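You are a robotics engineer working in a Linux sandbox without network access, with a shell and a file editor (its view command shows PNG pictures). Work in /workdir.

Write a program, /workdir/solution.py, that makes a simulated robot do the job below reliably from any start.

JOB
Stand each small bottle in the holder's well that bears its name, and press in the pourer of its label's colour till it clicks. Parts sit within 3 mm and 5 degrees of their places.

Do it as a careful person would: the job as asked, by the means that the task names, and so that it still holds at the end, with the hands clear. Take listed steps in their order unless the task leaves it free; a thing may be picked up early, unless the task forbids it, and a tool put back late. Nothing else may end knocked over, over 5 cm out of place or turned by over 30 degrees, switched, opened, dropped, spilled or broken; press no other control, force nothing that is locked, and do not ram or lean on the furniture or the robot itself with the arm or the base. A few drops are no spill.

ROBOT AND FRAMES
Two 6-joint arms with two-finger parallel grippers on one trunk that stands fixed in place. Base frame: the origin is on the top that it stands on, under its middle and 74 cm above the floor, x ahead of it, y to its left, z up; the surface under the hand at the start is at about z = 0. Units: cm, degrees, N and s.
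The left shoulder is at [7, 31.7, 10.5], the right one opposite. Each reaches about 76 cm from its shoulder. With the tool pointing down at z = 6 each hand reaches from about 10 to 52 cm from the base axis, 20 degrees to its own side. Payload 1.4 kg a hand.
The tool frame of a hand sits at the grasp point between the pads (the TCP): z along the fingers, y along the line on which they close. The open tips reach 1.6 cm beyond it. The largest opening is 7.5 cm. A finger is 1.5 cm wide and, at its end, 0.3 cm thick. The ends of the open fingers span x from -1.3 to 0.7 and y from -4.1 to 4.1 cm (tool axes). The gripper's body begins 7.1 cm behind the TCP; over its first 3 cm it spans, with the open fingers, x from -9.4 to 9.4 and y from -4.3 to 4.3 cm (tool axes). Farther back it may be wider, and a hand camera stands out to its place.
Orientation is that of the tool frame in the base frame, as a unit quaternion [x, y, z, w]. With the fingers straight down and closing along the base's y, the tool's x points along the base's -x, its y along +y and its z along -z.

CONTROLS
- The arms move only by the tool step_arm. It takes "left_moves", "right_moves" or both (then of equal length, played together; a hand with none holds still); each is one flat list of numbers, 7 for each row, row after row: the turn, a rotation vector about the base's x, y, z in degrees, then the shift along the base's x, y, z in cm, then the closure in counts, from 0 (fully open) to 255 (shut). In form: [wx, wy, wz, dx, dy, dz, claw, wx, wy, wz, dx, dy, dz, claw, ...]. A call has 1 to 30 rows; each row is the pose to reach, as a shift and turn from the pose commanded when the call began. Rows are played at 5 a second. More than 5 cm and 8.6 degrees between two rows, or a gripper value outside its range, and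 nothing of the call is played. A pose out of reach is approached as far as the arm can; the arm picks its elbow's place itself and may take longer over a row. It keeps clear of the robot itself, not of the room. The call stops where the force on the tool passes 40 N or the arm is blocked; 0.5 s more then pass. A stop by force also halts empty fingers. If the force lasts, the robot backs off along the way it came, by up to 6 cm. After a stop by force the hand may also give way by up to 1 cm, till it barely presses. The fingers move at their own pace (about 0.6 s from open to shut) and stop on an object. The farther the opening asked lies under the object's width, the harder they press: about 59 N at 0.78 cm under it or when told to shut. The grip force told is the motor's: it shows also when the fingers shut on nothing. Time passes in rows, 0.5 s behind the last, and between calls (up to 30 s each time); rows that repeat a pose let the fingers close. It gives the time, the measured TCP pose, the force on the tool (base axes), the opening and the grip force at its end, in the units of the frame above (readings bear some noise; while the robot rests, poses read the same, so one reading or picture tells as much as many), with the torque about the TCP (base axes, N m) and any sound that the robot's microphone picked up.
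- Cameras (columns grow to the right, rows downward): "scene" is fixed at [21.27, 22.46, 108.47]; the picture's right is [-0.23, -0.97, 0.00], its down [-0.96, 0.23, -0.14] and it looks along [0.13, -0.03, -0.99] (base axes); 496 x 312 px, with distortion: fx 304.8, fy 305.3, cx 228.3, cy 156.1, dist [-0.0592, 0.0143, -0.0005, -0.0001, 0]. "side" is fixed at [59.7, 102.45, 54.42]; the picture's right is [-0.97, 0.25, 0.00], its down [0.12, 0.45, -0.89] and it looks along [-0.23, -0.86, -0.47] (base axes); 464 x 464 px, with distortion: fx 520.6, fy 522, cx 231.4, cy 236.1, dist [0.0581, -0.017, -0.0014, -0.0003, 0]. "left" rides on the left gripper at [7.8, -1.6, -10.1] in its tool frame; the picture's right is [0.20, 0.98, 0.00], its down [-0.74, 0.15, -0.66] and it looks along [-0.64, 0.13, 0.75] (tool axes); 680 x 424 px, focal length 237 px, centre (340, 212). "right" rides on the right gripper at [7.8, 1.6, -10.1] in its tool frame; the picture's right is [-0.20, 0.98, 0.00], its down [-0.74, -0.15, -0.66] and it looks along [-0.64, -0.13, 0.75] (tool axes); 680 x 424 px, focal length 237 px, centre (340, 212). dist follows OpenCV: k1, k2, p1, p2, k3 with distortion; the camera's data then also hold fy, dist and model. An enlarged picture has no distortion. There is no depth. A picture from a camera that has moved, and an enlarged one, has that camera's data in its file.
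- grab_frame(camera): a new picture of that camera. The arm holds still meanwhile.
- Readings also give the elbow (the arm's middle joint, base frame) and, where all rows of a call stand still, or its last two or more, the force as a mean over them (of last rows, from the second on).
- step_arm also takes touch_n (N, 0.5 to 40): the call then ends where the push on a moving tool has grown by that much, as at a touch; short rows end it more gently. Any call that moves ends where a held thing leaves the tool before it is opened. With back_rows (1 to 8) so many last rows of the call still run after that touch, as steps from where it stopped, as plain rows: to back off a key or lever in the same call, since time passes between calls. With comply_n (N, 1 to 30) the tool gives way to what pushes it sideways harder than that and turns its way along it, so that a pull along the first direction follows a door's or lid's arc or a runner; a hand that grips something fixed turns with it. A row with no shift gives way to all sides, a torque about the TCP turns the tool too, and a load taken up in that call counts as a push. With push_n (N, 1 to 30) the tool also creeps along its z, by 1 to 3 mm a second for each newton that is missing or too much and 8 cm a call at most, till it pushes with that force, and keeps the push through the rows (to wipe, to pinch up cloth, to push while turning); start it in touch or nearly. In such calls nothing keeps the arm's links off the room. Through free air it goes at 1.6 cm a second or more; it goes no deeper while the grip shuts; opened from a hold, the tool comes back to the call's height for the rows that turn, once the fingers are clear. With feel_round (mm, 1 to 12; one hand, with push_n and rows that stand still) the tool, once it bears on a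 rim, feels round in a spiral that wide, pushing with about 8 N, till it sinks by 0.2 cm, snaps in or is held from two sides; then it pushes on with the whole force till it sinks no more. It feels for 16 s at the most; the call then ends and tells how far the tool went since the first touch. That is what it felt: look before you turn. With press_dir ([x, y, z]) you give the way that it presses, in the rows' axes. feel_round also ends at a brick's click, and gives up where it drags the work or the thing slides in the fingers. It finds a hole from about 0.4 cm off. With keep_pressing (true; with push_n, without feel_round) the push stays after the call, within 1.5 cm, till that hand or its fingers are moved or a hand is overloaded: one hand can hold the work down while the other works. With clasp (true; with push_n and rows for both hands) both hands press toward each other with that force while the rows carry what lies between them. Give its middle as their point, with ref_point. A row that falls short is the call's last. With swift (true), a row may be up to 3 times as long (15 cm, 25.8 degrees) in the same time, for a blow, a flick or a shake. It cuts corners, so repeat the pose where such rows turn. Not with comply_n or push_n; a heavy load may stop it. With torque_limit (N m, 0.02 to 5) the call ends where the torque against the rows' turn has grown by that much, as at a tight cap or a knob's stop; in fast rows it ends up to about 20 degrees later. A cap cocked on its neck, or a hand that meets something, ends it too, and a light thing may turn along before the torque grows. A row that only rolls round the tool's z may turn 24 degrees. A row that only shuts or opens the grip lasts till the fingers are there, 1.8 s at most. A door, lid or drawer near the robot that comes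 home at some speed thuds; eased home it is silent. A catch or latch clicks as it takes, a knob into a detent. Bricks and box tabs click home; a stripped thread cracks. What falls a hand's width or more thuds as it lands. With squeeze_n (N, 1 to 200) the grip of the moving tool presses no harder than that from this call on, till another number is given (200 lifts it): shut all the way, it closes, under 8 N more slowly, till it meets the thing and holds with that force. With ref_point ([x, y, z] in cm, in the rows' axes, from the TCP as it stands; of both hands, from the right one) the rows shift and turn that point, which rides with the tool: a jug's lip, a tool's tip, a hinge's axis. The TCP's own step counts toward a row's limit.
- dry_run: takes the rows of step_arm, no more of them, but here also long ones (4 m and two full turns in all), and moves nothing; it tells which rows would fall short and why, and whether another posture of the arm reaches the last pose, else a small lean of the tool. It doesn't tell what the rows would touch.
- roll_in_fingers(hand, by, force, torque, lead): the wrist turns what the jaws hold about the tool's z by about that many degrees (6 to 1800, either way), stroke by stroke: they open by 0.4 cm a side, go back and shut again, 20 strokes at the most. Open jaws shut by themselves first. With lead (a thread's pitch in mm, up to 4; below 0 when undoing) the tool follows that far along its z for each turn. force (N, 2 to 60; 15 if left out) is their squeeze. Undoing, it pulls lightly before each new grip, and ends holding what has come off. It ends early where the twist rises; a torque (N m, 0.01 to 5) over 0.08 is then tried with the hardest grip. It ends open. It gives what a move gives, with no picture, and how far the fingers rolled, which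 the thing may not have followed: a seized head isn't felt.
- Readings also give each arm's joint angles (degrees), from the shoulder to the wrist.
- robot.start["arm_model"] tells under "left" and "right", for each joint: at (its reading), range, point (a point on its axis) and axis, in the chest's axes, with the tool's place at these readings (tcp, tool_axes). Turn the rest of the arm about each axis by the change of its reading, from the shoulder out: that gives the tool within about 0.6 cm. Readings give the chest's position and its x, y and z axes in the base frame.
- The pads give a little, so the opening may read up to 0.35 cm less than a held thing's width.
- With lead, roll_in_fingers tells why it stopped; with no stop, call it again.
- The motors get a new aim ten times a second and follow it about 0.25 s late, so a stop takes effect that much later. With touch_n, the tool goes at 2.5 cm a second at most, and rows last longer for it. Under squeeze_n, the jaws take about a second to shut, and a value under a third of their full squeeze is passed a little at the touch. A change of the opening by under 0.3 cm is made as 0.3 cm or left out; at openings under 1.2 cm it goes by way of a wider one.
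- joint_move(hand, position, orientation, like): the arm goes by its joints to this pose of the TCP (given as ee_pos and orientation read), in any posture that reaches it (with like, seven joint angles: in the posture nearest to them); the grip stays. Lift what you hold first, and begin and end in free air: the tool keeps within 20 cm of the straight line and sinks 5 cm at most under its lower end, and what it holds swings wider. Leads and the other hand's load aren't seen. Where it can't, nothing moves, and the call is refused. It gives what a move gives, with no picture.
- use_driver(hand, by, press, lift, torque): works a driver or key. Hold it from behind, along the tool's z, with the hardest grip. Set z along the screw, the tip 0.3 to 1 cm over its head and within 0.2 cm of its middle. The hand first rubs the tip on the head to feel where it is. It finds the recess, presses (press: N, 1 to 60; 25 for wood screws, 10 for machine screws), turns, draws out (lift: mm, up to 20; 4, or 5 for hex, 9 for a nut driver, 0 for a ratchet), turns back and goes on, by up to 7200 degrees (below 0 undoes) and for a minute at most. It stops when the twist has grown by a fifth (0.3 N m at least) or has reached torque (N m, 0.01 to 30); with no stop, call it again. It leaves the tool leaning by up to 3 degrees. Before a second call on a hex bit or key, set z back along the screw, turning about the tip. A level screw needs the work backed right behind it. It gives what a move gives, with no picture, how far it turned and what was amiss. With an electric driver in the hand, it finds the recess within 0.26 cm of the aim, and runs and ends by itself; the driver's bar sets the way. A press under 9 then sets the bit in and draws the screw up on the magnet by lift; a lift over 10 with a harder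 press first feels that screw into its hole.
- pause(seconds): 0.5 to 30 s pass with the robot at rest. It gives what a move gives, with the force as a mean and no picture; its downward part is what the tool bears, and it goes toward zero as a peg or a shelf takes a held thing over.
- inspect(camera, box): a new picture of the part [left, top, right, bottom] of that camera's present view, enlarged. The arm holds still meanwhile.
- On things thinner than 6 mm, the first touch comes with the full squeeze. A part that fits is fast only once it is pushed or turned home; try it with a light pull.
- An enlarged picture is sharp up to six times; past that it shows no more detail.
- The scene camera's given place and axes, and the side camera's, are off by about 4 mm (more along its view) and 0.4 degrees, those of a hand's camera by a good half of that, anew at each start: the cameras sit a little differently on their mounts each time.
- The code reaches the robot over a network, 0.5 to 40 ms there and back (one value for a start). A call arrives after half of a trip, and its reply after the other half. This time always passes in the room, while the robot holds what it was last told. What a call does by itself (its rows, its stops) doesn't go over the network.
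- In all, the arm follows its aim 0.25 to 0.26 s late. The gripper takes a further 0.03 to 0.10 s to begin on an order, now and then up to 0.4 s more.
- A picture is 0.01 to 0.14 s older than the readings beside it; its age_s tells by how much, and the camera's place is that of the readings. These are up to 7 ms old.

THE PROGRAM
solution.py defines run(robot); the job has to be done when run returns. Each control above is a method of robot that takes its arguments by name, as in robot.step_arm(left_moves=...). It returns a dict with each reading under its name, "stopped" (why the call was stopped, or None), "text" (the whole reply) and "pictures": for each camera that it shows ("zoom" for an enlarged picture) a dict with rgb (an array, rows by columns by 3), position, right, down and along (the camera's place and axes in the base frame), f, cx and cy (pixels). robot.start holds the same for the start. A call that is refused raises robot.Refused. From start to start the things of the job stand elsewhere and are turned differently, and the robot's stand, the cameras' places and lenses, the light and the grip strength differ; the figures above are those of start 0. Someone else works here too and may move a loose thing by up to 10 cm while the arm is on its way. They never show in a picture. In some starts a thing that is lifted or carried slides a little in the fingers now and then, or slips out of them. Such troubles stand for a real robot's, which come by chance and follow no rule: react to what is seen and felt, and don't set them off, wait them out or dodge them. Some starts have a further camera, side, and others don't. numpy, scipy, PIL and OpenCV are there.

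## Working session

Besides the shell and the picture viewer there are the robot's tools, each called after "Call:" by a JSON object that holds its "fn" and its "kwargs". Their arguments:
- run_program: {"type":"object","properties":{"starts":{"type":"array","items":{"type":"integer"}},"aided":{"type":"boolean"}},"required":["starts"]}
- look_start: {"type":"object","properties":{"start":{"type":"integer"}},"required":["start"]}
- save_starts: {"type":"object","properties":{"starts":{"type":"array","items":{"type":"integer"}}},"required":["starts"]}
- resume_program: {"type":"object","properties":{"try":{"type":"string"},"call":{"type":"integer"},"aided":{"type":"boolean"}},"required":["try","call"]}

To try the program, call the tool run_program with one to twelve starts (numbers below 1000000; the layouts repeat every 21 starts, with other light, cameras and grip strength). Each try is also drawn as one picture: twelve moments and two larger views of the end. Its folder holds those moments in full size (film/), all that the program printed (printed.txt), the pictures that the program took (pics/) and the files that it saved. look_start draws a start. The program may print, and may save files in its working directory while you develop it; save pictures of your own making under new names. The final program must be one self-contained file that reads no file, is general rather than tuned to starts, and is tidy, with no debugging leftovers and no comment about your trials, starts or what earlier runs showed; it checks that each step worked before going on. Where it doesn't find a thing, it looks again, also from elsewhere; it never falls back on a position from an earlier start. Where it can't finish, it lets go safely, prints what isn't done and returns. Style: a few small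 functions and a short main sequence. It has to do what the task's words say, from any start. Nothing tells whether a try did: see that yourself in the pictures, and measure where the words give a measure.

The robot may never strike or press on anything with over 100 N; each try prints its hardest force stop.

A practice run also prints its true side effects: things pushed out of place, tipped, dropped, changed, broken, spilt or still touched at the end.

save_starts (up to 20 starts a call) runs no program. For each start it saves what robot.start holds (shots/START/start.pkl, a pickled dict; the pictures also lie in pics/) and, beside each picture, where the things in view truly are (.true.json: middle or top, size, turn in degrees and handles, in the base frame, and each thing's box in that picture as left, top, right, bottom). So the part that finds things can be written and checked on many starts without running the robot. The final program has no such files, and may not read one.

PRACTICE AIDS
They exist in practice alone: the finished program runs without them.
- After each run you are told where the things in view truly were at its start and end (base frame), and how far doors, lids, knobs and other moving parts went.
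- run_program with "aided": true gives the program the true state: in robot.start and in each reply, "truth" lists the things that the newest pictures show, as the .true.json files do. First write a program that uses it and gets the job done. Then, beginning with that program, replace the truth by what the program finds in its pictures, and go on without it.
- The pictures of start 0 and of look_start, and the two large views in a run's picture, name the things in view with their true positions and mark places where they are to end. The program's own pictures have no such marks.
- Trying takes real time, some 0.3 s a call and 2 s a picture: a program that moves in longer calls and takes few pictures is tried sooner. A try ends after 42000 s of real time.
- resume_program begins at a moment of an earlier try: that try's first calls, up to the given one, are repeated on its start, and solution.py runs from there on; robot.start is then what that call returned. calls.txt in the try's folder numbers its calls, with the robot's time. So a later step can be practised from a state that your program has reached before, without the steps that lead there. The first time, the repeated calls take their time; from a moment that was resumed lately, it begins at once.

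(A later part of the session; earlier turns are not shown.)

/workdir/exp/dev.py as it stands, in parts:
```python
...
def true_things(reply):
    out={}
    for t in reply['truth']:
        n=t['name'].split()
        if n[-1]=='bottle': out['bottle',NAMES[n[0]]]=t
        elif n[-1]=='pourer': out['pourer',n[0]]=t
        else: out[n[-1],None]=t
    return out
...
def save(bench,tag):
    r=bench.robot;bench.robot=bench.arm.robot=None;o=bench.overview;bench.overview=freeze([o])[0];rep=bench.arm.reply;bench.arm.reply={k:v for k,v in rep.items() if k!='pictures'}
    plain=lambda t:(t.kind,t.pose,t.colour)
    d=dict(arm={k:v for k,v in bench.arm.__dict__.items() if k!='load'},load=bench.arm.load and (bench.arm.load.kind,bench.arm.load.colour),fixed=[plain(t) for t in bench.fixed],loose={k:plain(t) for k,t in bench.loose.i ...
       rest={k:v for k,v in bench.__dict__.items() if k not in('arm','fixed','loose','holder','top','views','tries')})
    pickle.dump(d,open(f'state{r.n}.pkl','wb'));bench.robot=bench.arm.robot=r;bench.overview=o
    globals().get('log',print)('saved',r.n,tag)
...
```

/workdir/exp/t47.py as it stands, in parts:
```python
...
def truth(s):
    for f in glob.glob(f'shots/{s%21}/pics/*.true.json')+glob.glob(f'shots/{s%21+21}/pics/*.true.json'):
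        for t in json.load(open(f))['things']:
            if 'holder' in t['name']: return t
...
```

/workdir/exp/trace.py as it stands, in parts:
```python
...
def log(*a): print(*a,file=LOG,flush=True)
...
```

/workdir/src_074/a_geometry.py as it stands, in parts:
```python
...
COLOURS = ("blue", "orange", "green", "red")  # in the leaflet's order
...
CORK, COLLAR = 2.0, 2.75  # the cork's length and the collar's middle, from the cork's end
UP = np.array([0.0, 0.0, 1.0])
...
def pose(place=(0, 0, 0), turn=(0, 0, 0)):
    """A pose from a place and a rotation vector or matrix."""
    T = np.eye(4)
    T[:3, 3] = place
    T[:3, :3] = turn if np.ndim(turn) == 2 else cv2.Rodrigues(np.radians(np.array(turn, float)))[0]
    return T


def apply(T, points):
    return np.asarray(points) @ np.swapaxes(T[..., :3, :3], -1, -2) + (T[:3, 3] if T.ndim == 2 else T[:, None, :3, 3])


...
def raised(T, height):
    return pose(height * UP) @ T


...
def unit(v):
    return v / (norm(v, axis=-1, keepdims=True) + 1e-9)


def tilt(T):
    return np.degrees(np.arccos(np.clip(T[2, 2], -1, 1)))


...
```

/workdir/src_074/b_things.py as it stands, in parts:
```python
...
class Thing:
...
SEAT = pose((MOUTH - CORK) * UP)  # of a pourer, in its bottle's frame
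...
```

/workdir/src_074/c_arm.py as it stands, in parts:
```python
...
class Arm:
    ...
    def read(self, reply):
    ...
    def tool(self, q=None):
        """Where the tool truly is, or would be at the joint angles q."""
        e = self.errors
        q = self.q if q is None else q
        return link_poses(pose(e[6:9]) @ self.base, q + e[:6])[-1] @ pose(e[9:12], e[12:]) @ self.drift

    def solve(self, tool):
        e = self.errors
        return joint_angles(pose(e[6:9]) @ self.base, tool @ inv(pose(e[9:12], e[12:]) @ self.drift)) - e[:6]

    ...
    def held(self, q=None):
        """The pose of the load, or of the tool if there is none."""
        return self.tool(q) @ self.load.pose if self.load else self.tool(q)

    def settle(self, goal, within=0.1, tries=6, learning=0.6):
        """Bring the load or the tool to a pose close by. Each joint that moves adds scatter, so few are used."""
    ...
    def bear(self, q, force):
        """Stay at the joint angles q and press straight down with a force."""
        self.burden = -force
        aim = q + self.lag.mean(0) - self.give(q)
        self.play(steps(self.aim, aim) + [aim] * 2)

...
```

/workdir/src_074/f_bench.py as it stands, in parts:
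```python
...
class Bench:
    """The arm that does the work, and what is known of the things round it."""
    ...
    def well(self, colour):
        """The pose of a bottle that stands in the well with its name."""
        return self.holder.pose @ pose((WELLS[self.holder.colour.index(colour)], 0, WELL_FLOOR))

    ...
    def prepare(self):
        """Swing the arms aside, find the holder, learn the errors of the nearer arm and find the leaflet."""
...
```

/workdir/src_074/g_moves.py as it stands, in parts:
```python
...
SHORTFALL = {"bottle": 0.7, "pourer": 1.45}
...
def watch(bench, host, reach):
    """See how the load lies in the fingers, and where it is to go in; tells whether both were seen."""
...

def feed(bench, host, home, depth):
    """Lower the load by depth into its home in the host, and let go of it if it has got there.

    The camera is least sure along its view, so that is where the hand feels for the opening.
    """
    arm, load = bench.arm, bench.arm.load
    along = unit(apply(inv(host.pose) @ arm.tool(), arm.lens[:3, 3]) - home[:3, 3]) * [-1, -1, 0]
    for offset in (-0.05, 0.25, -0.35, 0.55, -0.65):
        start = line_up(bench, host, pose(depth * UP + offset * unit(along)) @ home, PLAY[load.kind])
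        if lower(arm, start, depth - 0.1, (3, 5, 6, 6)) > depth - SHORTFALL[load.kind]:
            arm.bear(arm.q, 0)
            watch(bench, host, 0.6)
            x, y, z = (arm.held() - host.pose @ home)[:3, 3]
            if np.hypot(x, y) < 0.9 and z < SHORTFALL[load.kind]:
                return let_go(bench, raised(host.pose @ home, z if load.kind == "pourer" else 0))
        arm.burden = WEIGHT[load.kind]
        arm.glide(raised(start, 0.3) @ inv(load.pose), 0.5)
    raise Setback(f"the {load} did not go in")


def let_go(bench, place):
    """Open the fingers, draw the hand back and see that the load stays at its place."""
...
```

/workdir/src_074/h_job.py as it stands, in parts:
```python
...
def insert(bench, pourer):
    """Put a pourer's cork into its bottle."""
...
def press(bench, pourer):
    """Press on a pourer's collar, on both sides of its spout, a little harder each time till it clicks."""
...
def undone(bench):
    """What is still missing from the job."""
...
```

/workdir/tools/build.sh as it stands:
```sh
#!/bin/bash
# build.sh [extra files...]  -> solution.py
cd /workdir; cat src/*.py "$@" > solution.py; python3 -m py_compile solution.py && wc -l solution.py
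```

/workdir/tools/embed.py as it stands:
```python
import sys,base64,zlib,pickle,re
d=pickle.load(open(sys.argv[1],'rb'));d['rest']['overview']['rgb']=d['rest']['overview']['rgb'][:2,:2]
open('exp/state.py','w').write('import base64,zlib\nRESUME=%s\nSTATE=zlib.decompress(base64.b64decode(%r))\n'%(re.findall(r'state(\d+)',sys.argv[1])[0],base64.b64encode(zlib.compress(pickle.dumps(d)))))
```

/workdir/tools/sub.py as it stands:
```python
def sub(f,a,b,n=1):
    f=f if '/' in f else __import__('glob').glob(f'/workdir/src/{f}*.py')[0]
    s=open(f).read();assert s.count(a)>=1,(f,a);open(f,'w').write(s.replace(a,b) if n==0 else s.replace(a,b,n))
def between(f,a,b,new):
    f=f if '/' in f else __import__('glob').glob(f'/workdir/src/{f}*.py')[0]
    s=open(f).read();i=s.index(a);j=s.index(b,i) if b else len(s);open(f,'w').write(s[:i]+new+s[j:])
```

```bash
cd /workdir; cat > exp/prep.py <<'EOF'
def _run(robot):
    b=Bench(robot);b.prepare();save(b,'prepared')
EOF
tools/build.sh exp/dev.py exp/trace.py exp/prep.py; cat runs/070_start246/printed.txt | cut -c1-100; awk '$2>760 && $2<930' runs/070_start246/calls.txt | awk '{printf "%s:%s:%s ",$1,$2,substr($4,1,1)}'
```

```text
1697 solution.py
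Setback: the arm was stopped: stopped in row 4 (right hand): the arm was blocked (hand on something 
Setback: the fingers did not get round the red pourer.
623:762.4:s 624:762.4:g 625:762.4:i 626:764.4:s 627:766.5:s 628:768.4:s 629:770.4:s 630:770.4:g 631:770.4:i 632:772.4:s 633:774.3:s 634:776.2:s 635:778.4:s 636:778.4:g 637:778.4:i 638:780.6:s 639:782.7:s 640:784.6:s 641:785.7:s 642:787.1:s 643:788.2:s 644:789.3:s 645:793.6:s 646:793.6:g 647:793.6:i 648:795.3:s 649:797.4:s 650:799.5:s 651:801.6:s 652:803.5:s 653:803.5:g 654:803.6:i 655:805.6:s 656:807.5:s 657:809.4:s 658:811.4:s 659:811.4:g 660:811.4:i 661:813.6:s 662:815.5:s 663:817.8:s 664:820.0:s 665:821.9:s 666:823.0:s 667:824.3:s 668:825.4:s 669:826.5:s 670:828.3:s 671:828.3:g 672:828.3:i 673:829.5:s 674:831.2:s 675:833.3:s 676:833.4:g 677:833.4:i 678:835.1:s 679:838.4:s 680:838.4:g 681:838.4:i 682:840.2:s 683:842.3:s 684:842.3:g 685:842.3:i 686:845.0:s 687:847.1:s 688:848.8:s 689:851.3:s 690:852.7:s 691:854.0:s 692:855.3:s 693:856.6:s 694:857.9:s 695:859.2:s 696:860.6:s 697:862.3:s 698:863.4:s 699:865.1:s 700:866.9:s 701:868.4:s 702:872.2:s 703:872.2:g 704:872.3:i 705:872.3:i 706:875.8:s 707:875.8:g 708:879.3:s 709:879.3:g 710:881.5:s 711:881.5:g 712:885.2:s 713:885.2:g 714:885.2:i 715:885.3:i 716:887.5:s 717:887.5:g 718:889.6:s 719:889.6:g 720:891.9:s 721:891.9:g 722:900.0:s 723:900.0:g 724:900.1:i 725:900.1:i 726:903.5:s 727:903.5:g 728:907.0:s 729:907.0:g 730:909.7:s 731:909.7:g 732:913.4:s 733:913.4:g 734:913.4:i 735:913.4:i 736:915.3:s 737:915.3:g 738:917.9:s 739:918.0:g 740:920.6:s 741:920.6:g 742:928.0:s 
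```

Call:
{"fn": "run_program", "kwargs": {"starts": [274,246], "aided": true}}

```text
start 274: the program ran to its end; ended at 29 s after 19 calls; force stops 0; side effects: none; picture: runs/076_start274/film.png
truly, at the start (base frame, cm): spiced rum bottle middle [26.5, 12.8, 5.9], turned 95.0 degrees; peach syrup bottle middle [12.1, 6.2, 5.9], turned -68.0 degrees; basil syrup bottle middle [51.5, -9.6, 5.9], turned 152.0 degrees; cacao syrup bottle middle [43.7, -48.4, 5.9], turned 134.0 degrees; blue pourer middle [42.3, -20.3, 5.0], turned 15.0 degrees; orange pourer middle [33.9, 0.8, 1.5], turned 157.0 degrees; green pourer middle [54.5, -47.6, 1.5], turned -156.0 degrees; red pourer middle [34.0, -45.0, 1.5], turned 95.0 degrees; pourer block middle [31.1, -25.5, 1.4], turned -45.0 degrees; leaflet middle [64.2, 0.0, 13.3], turned -43.0 degrees
truly, at the end (base frame, cm): spiced rum bottle middle [26.5, 12.8, 5.9], turned 95.0 degrees; peach syrup bottle middle [12.1, 6.2, 5.9], turned -68.0 degrees; basil syrup bottle middle [51.5, -9.6, 5.9], turned 152.0 degrees; cacao syrup bottle middle [43.7, -48.4, 5.9], turned 134.0 degrees; blue pourer middle [42.3, -20.3, 5.0], turned 15.0 degrees; orange pourer middle [33.9, 0.8, 1.5], turned 157.0 degrees; green pourer middle [54.5, -47.6, 1.5], turned -156.0 degrees; red pourer middle [34.0, -45.0, 1.5], turned 95.0 degrees; pourer block middle [31.1, -25.5, 1.4], turned -45.0 degrees; leaflet middle [64.2, 0.0, 13.3], turned -43.0 degrees

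start 246: the program ran to its end; ended at 28 s after 19 calls; force stops 0; side effects: none; picture: runs/076_start246/film.png
truly, at the start (base frame, cm): spiced rum bottle middle [31.5, 5.8, 5.9], turned 54.0 degrees; peach syrup bottle middle [17.0, -13.3, 5.9], turned 1.0 degrees; basil syrup bottle middle [42.4, -36.7, 5.9], turned 92.0 degrees; cacao syrup bottle middle [52.5, -46.7, 5.9], turned -160.0 degrees; blue pourer middle [51.0, -14.9, 1.5], turned -99.0 degrees; orange pourer middle [14.5, 1.7, 1.5], turned -179.0 degrees; green pourer middle [15.5, -21.9, 1.5], turned 44.0 degrees; red pourer middle [38.1, -1.1, 1.5], turned -162.0 degrees; pourer block middle [31.1, -25.5, 1.4], turned -45.0 degrees; leaflet middle [57.2, 3.2, 13.3], turned -43.0 degrees
truly, at the end (base frame, cm): spiced rum bottle middle [31.5, 5.8, 5.9], turned 54.0 degrees; peach syrup bottle middle [17.0, -13.3, 5.9], turned 1.0 degrees; basil syrup bottle middle [42.4, -36.7, 5.9], turned 92.0 degrees; cacao syrup bottle middle [52.5, -46.7, 5.9], turned -160.0 degrees; blue pourer middle [51.0, -14.9, 1.5], turned -99.0 degrees; orange pourer middle [14.5, 1.7, 1.5], turned -179.0 degrees; green pourer middle [15.5, -21.9, 1.5], turned 44.0 degrees; red pourer middle [38.1, -1.1, 1.5], turned -162.0 degrees; pourer block middle [31.1, -25.5, 1.4], turned -45.0 degrees; leaflet middle [57.2, 3.2, 13.3], turned -43.0 degrees
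```

```bash
cd /workdir; cat > exp/ed3.py <<'EOF'
import sys;sys.path.insert(0,'tools')
from sub import *
sub('g','''def feed(bench, host, home, depth):''','''def sway(arm, start, depth, ahead):
    """While the load is caught short of a depth below the pose start, sway it to all sides under its push."""
    across = np.cross(UP, ahead)
    for shift in 0.35 * np.array([ahead, -ahead, across, -across, 2 * ahead, -2 * ahead]):
        gone = (start - arm.held())[2, 3]
        if gone < depth:
            arm.settle(pose(shift) @ raised(start, -gone - 0.1), 0, 1, 0)


def feed(bench, host, home, depth):''')
sub('g','''depth - SHORTFALL[load.kind]:
            arm.bear(arm.q, 0)
''','''depth - SHORTFALL[load.kind]:
            sway(arm, start, depth - 0.7, np.sign(offset) * host.pose[:3, :3] @ unit(along))
            arm.bear(arm.q, 0)
''')
EOF
python3 - < exp/ed3.py
cat > exp/caught.py <<'EOF'

def resumed(b):
    arm=b.arm;r=b.robot.pause(seconds=0.5)
    arm.read(r);log('at',arm.tool()[:3,3],arm.force)
    r=b.robot.joint_move(hand='right',position=r['right_ee_pos'],orientation=r['right_orientation'])
    arm.read(r);arm.aim=arm.q.copy();arm.claw=255;arm.drift=np.eye(4);log('at',arm.tool()[:3,3],arm.force)
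    b.loose={('bottle',c):Thing('bottle',b.well(c),c) for c in COLOURS}
    for c in COLOURS[:3]: b.loose['pourer',c]=Thing('pourer',b.well(c)@SEAT,c);arm.clicks.append(b.well(c)[:3,3])
    host=b.loose['bottle','red'];T=arm.tool()
    p=b.loose['pourer','red']=Thing('pourer',inv(T)@pose(apply(T,0.6*UP)-COLLAR*UP),'red');arm.load=p
    for k in range(3): watch(b,host,1.0)
    log('off',(arm.held()-host.pose@SEAT)[:3,3],tilt(arm.held()))
    depth=CORK+0.4;start=arm.held().copy();start[2,3]=(host.pose@SEAT)[2,3]+depth
    along=unit(apply(inv(host.pose)@arm.tool(),arm.lens[:3,3])-SEAT[:3,3])*[-1,-1,0]
    for f in (3,5,6,6):
        gone=(start-arm.held())[2,3];arm.bear(arm.solve(raised(start,-gone-0.1)@inv(p.pose)),f)
    log('before sway',(start-arm.held())[2,3],'ahead',host.pose[:3,:3]@unit(along))
    sway(arm,start,depth-0.7,SIGN*host.pose[:3,:3]@unit(along))
    log('after sway',(start-arm.held())[2,3])
    arm.bear(arm.q,0);watch(b,host,0.6);x,y,z=(arm.held()-host.pose@SEAT)[:3,3];log('xyz',x,y,z)
    let_go(b,raised(host.pose@SEAT,z));press(b,p);print(list(undone(b)))
EOF
python3 tools/embed.py runs/076_start274/state19.pkl; echo 'SIGN=-1' >> exp/state.py; cat exp/caught.py >> exp/state.py; tools/build.sh exp/dev.py exp/trace.py exp/state.py
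```

```text
1730 solution.py
```

Call:
{"fn": "resume_program", "kwargs": {"try": "runs/075_start274", "call": 684}}

```text
start 274: the program ran to its end; ended at 1014 s after 49 calls; force stops 0; side effects: none; picture: runs/077_start274/film.png
truly, at the start (base frame, cm): spiced rum bottle middle [26.5, 12.8, 5.9], turned 95.0 degrees; peach syrup bottle middle [12.1, 6.2, 5.9], turned -68.0 degrees; basil syrup bottle middle [51.5, -9.6, 5.9], turned 152.0 degrees; cacao syrup bottle middle [43.7, -48.4, 5.9], turned 134.0 degrees; blue pourer middle [42.3, -20.3, 5.0], turned 15.0 degrees; orange pourer middle [33.9, 0.8, 1.5], turned 157.0 degrees; green pourer middle [54.5, -47.6, 1.5], turned -156.0 degrees; red pourer middle [34.0, -45.0, 1.5], turned 95.0 degrees; pourer block middle [31.1, -25.5, 1.4], turned -45.0 degrees; leaflet middle [64.2, 0.0, 13.3], turned -43.0 degrees
truly, at the end (base frame, cm): spiced rum bottle middle [31.0, -7.6, 6.9], turned 75.0 degrees; peach syrup bottle middle [36.9, -13.6, 6.9], turned -160.0 degrees; basil syrup bottle middle [42.9, -19.6, 6.9], turned 150.0 degrees; cacao syrup bottle middle [49.0, -25.6, 6.9], turned 144.0 degrees; blue pourer middle [31.0, -7.5, 14.8], turned 37.0 degrees; orange pourer middle [36.9, -13.6, 14.8], turned 57.0 degrees; green pourer middle [43.0, -19.6, 14.8], turned 38.0 degrees; red pourer middle [49.0, -25.6, 14.8], turned -1.0 degrees; pourer block middle [31.1, -25.5, 1.4], turned -45.0 degrees; leaflet middle [64.2, 0.0, 13.3], turned -43.0 degrees
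[]
```

```bash
cd /workdir; cut -c1-190 $(ls -d runs/077*)/log.txt | head -34
```

```text
at [ 49.14 -25.33  14.91] [0.24 0.5  6.19]
at [ 49.21 -25.29  15.07] [-0.4  0.2  1.5]
 look d000 hand [-0.13 -0.    0.06  0.05  0.   -0.02] | h 0.0  | pr [0.41 0.4 ] [-0.11  0.02 -0.03 -0.06  0.01  0.15] | br [0.92 0.98] [ 0.02 -0.01 -0.   -0.05  0.07  0.  ]
 look d001 hand [-0.   -0.    0.    0.02 -0.02 -0.01] | h 0.0  | pr [0.33 0.5 ] [-0.01  0.01  0.02 -0.06 -0.06  0.14] | br [0.92 0.98] [-0.   -0.   -0.   -0.02  0.03  0.  ]
 look d002 hand [ 0.   -0.    0.    0.01 -0.02 -0.01] | h 0.0  | pr [0.36 0.52] [-0.03  0.03  0.04 -0.08 -0.08  0.19] | br [0.92 0.98] [-0.   -0.   -0.   -0.01  0.02  0.  ]
off [0.86 0.22 1.51] 0.6182777010100298
28 t=958.3 n4 held [ 49.65 -25.17  12.22] aim-q [ 0.02  1.15  1.06  3.14 -0.07  0.04] F [-0.47  0.05  4.18] op 2.9 
29 t=959.7 n4 held [ 49.64 -25.17  12.15] aim-q [ 0.02  1.77  1.82  5.29 -0.16  0.02] F [-1.96  0.41  5.89] op 2.9 
30 t=960.8 n3 held [ 49.61 -25.13  12.12] aim-q [-0.04  2.13  2.26  6.22 -0.19  0.01] F [-1.47  0.06  7.11] op 2.9 
31 t=962.0 n3 held [ 49.62 -25.13  12.11] aim-q [-0.04  2.16  2.24  6.25 -0.19  0.01] F [-1.18  0.08  7.67] op 2.9 
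before sway 1.088994228673947 ahead [ 1.   0.1 -0. ]
32 t=964.1 n8 held [ 49.55 -25.09  12.1 ] aim-q [-0.1   1.4   2.14  8.73 -0.18  0.  ] F [-0.1 -0.3  6.3] op 2.9 
33 t=966.5 n9 held [ 49.96 -25.08  12.14] aim-q [-0.07  2.6   2.18  5.93 -0.2   0.01] F [-4.2 -0.1  8.6] op 2.9 
34 t=968.6 n8 held [ 49.95 -25.16  12.15] aim-q [-0.07  1.29  2.14  8.94 -1.79  0.11] F [ 0.7 -0.1  6.8] op 2.9 
35 t=970.8 n8 held [ 49.89 -24.97  12.16] aim-q [0.12 1.43 2.16 8.61 1.09 0.11] F [ 0.3 -0.2  6.9] op 2.9 
36 t=973.0 n8 held [ 49.57 -24.89  12.15] aim-q [ 0.08  0.63  2.11 10.15  0.42  0.9 ] F [3.9 0.2 5. ] op 2.88 
37 t=975.5 n10 held [ 50.16 -25.03  12.16] aim-q [ 0.07  2.85  1.95  5.76 -0.92 -0.72] F [-2.6 -0.8  8.5] op 2.88 
after sway 1.0397832178133104
38 t=977.0 n5 held [ 50.25 -25.06  12.37] aim-q [-0.02  0.25  0.05  0.2  -0.02 -0.04] F [-1.82  0.33  0.73] op 2.88 
 look d003 hand [-0.41  0.03 -0.17  0.08 -0.01 -0.01] | h 0.0  | pr [0.35 0.67] [ 0.05 -0.01 -0.01 -0.01  0.05  0.  ] | br [0.73 0.78] [ 0.08 -0.01  0.01 -0.06  0.24  0.  ]
xyz 0.8598102914060917 0.2727834075367461 1.3633619415513092
>> let_go
41 t=978.4 n3 held [ 49.83 -25.07  12.18] aim-q [-0.07  0.16  0.06 -0.15  0.16  0.17] F [-1.39 -0.04  0.74] op 2.88 
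42 t=980.2 n5 held [ 49.16 -25.31  15.02] aim-q [-0.06  0.16  0.06 -0.15  0.16  0.17] F [-0.95  0.35 -0.09] op 5.08 
43 t=982.3 n8 held [ 43.62 -26.41  16.56] aim-q [-0.71 -0.56  0.62  0.97  1.19  0.75] F [ 1.2 -0.1  0.4] op 5.08 
 look d004 hand [ 0.46  0.14  0.14  0.01 -0.11 -0.  ] | h 0.0  | br [0.39 0.94]  | pr [0.76 0.52] [ 0.14 -0.01 -1.17 -0.01 -3.87 -0.  ]
<< let_go 5.3s 
>> press red pourer
saved 45 press
>> reach_for red pourer
46 t=984.4 n5 held [ 44.01 -26.29  16.58] aim-q [-0.54 -0.58  0.61  0.67  0.88  0.76] F [1.44 0.15 0.42] op 4.58 
47 t=987.1 n10 held [ 45.87 -25.59  22.49] aim-q [ 0.31  1.63 -2.21  1.49 -0.59 -0.56] F [-2.4  0.4 -2.7] op 4.58 
 look d005 hand [ 0.09  0.02 -0.01  0.13  0.13 -0.11] | h 2.3  | br [0.74 0.62]  | pr [0.79 0.26] [-0.19  0.03 -0.11  0.27  3.7  -0.  ]
50 t=989.1 n5 held [ 45.88 -25.74  22.36] aim-q [ 0.26  1.57 -2.18  1.2  -0.51 -0.55] F [-2.92 -0.71 -2.34] op 4.58 
```

```bash
cd /workdir; python3 - <<'EOF'
s=open('exp/caught.py').read()
i=s.index("    sway(arm,start");j=s.index("    log('after sway'")
s=s[:i]+'''    def truth():
        b.robot.grab_frame(camera='right');t=true_things({'truth':b.robot.truth})
        log('TRUE',*[{k:v for k,v in t[key].items() if k not in('box','name','size')} for key in (('bottle','red'),('pourer','red')) if key in t])
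    truth();ahead=host.pose[:3,:3]@unit(along);across=np.cross(UP,ahead)
    for sh in (-.3*ahead,-.6*ahead,-.9*ahead,.4*across,-.4*across,.4*ahead):
        gone=(start-arm.held())[2,3]
        if gone>1.7: break
        arm.settle(pose(sh)@raised(start,-gone-0.1),0.1,3,0);truth()
'''+"    log('after sway',(start-arm.held())[2,3])\n"
open('exp/caught2.py','w').write(s)
EOF
python3 tools/embed.py runs/076_start274/state19.pkl; cat exp/caught2.py >> exp/state.py; tools/build.sh exp/dev.py exp/trace.py exp/state.py
```

```text
1734 solution.py
```

Call:
{"fn": "resume_program", "kwargs": {"try": "runs/075_start274", "call": 684, "aided": true}}

```text
start 274: the program ran to its end; ended at 999 s after 37 calls; force stops 0; side effects: sp cacao pourer is still touched; picture: runs/078_start274/film.png
truly, at the start (base frame, cm): spiced rum bottle middle [26.5, 12.8, 5.9], turned 95.0 degrees; peach syrup bottle middle [12.1, 6.2, 5.9], turned -68.0 degrees; basil syrup bottle middle [51.5, -9.6, 5.9], turned 152.0 degrees; cacao syrup bottle middle [43.7, -48.4, 5.9], turned 134.0 degrees; blue pourer middle [42.3, -20.3, 5.0], turned 15.0 degrees; orange pourer middle [33.9, 0.8, 1.5], turned 157.0 degrees; green pourer middle [54.5, -47.6, 1.5], turned -156.0 degrees; red pourer middle [34.0, -45.0, 1.5], turned 95.0 degrees; pourer block middle [31.1, -25.5, 1.4], turned -45.0 degrees; leaflet middle [64.2, 0.0, 13.3], turned -43.0 degrees
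truly, at the end (base frame, cm): spiced rum bottle middle [31.0, -7.6, 6.9], turned 75.0 degrees; peach syrup bottle middle [36.9, -13.6, 6.9], turned -160.0 degrees; basil syrup bottle middle [42.9, -19.6, 6.9], turned 150.0 degrees; cacao syrup bottle middle [49.2, -25.5, 7.0], turned 143.0 degrees; blue pourer middle [31.0, -7.5, 14.8], turned 37.0 degrees; orange pourer middle [36.9, -13.6, 14.8], turned 57.0 degrees; green pourer middle [43.0, -19.6, 14.8], turned 38.0 degrees; red pourer middle [50.6, -25.1, 15.9], turned 1.0 degrees; pourer block middle [31.1, -25.5, 1.4], turned -45.0 degrees; leaflet middle [64.2, 0.0, 13.3], turned -43.0 degrees
```

```bash
cd /workdir; cut -c1-230 $(ls -d runs/078*)/log.txt | tail -n +6 | head -34
```

```text
off [0.81 0.07 1.24] 0.5184908088857347
28 t=958.2 n4 held [ 49.59 -25.31  11.95] aim-q [ 0.01  1.17  1.05  3.14 -0.08  0.04] F [-0.28  0.05  4.27] op 2.9 
29 t=959.6 n4 held [ 49.58 -25.32  11.88] aim-q [ 0.06  1.76  1.82  5.29 -0.25  0.02] F [-1.95  0.41  5.92] op 2.9 
30 t=960.7 n3 held [ 49.56 -25.27  11.85] aim-q [-0.05  2.13  2.26  6.22 -0.19  0.01] F [-1.47  0.05  7.11] op 2.9 
31 t=961.9 n3 held [ 49.56 -25.28  11.84] aim-q [-0.04  2.16  2.24  6.26 -0.19  0.01] F [-1.19  0.08  7.68] op 2.9 
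before sway 1.358148814022524 ahead [ 1.   0.1 -0. ]
TRUE {'centre': [49.0, -25.6, 6.9], 'yaw': 143.0, 'tilt': 0, 'foot_top_z': [1.0, 12.9]} {'centre': [50.4, -25.3, 15.8], 'yaw': 0.0, 'tilt': 22, 'foot_top_z': [11.4, 20.1]}
33 t=964.1 n8 held [ 49.5  -25.19  11.83] aim-q [-0.15  1.48  2.15  8.55 -0.2   0.01] F [-0.2 -0.4  7.3] op 2.9 
34 t=966.0 n7 held [ 49.5  -25.27  11.83] aim-q [-0.06  1.5   2.14  8.29 -0.2   1.38] F [-0.5  0.1  6.6] op 2.9 
35 t=968.0 n7 held [ 49.49 -25.22  11.83] aim-q [-0.13  1.51  2.13  8.26 -0.19  1.38] F [-0.7 -0.4  7.1] op 2.9 
TRUE {'centre': [49.0, -25.6, 6.9], 'yaw': 143.0, 'tilt': 0, 'foot_top_z': [1.0, 12.8]} {'centre': [50.3, -25.3, 15.8], 'yaw': 1.0, 'tilt': 23, 'foot_top_z': [11.4, 20.1]}
37 t=970.0 n7 held [ 49.44 -25.31  11.84] aim-q [-0.01  1.08  2.1   9.28 -0.28  1.19] F [2.5 0.4 5.4] op 2.9 
38 t=972.1 n8 held [ 49.43 -25.23  11.84] aim-q [-0.11  1.09  2.09  9.19 -0.18 -0.84] F [3.  0.3 5.7] op 2.9 
39 t=974.2 n8 held [ 49.43 -25.32  11.84] aim-q [-0.02  1.09  2.12  9.12 -0.18  1.28] F [2.5 1.1 4.9] op 2.9 
TRUE {'centre': [49.0, -25.6, 6.9], 'yaw': 143.0, 'tilt': 0, 'foot_top_z': [1.0, 12.8]} {'centre': [50.3, -25.3, 15.8], 'yaw': 1.0, 'tilt': 23, 'foot_top_z': [11.4, 20.1]}
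41 t=976.4 n8 held [ 49.19 -25.37  11.83] aim-q [-0.    0.84  3.27  9.72 -0.37  0.48] F [4.2 0.7 6.3] op 2.88 
42 t=978.4 n7 held [ 49.1  -25.32  11.82] aim-q [-0.03  1.19  2.86  9.77 -0.38 -1.17] F [3.4 0.2 6.8] op 2.88 
43 t=980.3 n7 held [ 49.1  -25.28  11.83] aim-q [-0.08  1.11  2.78  9.25 -0.3  -0.97] F [2.1 0.5 7.4] op 2.88 
TRUE {'centre': [48.8, -25.6, 7.0], 'yaw': 143.0, 'tilt': 2, 'foot_top_z': [1.0, 13.0]} {'centre': [49.9, -25.3, 15.8], 'yaw': 1.0, 'tilt': 22, 'foot_top_z': [11.5, 20.2]}
45 t=982.7 n9 held [ 49.49 -25.09  11.79] aim-q [-0.02  2.7   2.35  6.52  1.54 -0.67] F [-1.1 -0.5  8. ] op 2.88 
46 t=984.7 n7 held [ 49.62 -24.96  11.81] aim-q [-0.02  2.4   2.33  6.4   1.17 -0.67] F [-1.4 -0.9  7.4] op 2.88 
47 t=986.6 n7 held [ 49.7  -25.01  11.87] aim-q [ 0.17  2.33  2.2   6.98  1.06 -1.29] F [-1.3 -0.5  6.8] op 2.88 
TRUE {'centre': [49.1, -25.5, 7.0], 'yaw': 143.0, 'tilt': 2, 'foot_top_z': [1.0, 13.0]} {'centre': [50.4, -25.2, 15.8], 'yaw': 1.0, 'tilt': 20, 'foot_top_z': [11.5, 20.2]}
49 t=989.0 n9 held [ 49.75 -25.28  11.82] aim-q [ 0.17  2.27  2.21  8.4  -1.79 -0.49] F [-1.   0.1  6.9] op 2.88 
50 t=991.2 n8 held [ 49.74 -25.23  11.79] aim-q [-0.06  2.26  2.22  8.27 -1.54  1.36] F [-1.1 -0.2  7.3] op 2.88 
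51 t=993.1 n7 held [ 49.75 -25.34  11.83] aim-q [ 0.01  1.49  2.21  8.48 -2.14  1.26] F [ 0.3 -0.1  6.4] op 2.88 
TRUE {'centre': [49.1, -25.6, 7.0], 'yaw': 143.0, 'tilt': 2, 'foot_top_z': [1.0, 13.0]} {'centre': [50.4, -25.3, 15.8], 'yaw': 0.0, 'tilt': 20, 'foot_top_z': [11.5, 20.2]}
53 t=995.3 n8 held [ 49.92 -25.11  11.85] aim-q [-0.05  2.68  2.16  6.11  0.49  0.76] F [-2.9  0.1  8.2] op 2.88 
54 t=997.3 n7 held [ 49.98 -25.16  11.86] aim-q [ 0.1   2.55  2.12  6.37 -0.09  0.73] F [-2.3 -0.6  7.5] op 2.88 
55 t=999.4 n8 held [ 49.98 -25.15  11.83] aim-q [ 0.05  2.45  2.08  6.44 -1.08 -1.09] F [-2.7 -0.1  6.9] op 2.88 
TRUE {'centre': [49.2, -25.5, 7.0], 'yaw': 143.0, 'tilt': 3, 'foot_top_z': [0.9, 13.1]} {'centre': [50.6, -25.1, 15.9], 'yaw': 1.0, 'tilt': 20, 'foot_top_z': [11.5, 20.2]}
after sway 1.3720610849028319
== end 64s 56 calls
```

```bash
cd /workdir; cp v/final_074.py solution.py; cmp solution.py runs/075_start275/solution.py && echo same; rm -rf src_sway; cp -r src src_sway; rm -r src; cp -r src_074 src; wc -l src/*.py solution.py; cat tools/build.sh; ls runs | tail -8
```

```text
same
    88 src/a_geometry.py
   108 src/b_things.py
   300 src/c_arm.py
   351 src/d_seeing.py
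   131 src/e_looking.py
   121 src/f_bench.py
   308 src/g_moves.py
   179 src/h_job.py
  1586 solution.py
  3172 total
#!/bin/bash
# build.sh [extra files...]  -> solution.py
cd /workdir; cat src/*.py "$@" > solution.py; python3 -m py_compile solution.py && wc -l solution.py
075_start271
075_start273
075_start274
075_start275
076_start246
076_start274
077_start274
078_start274
```

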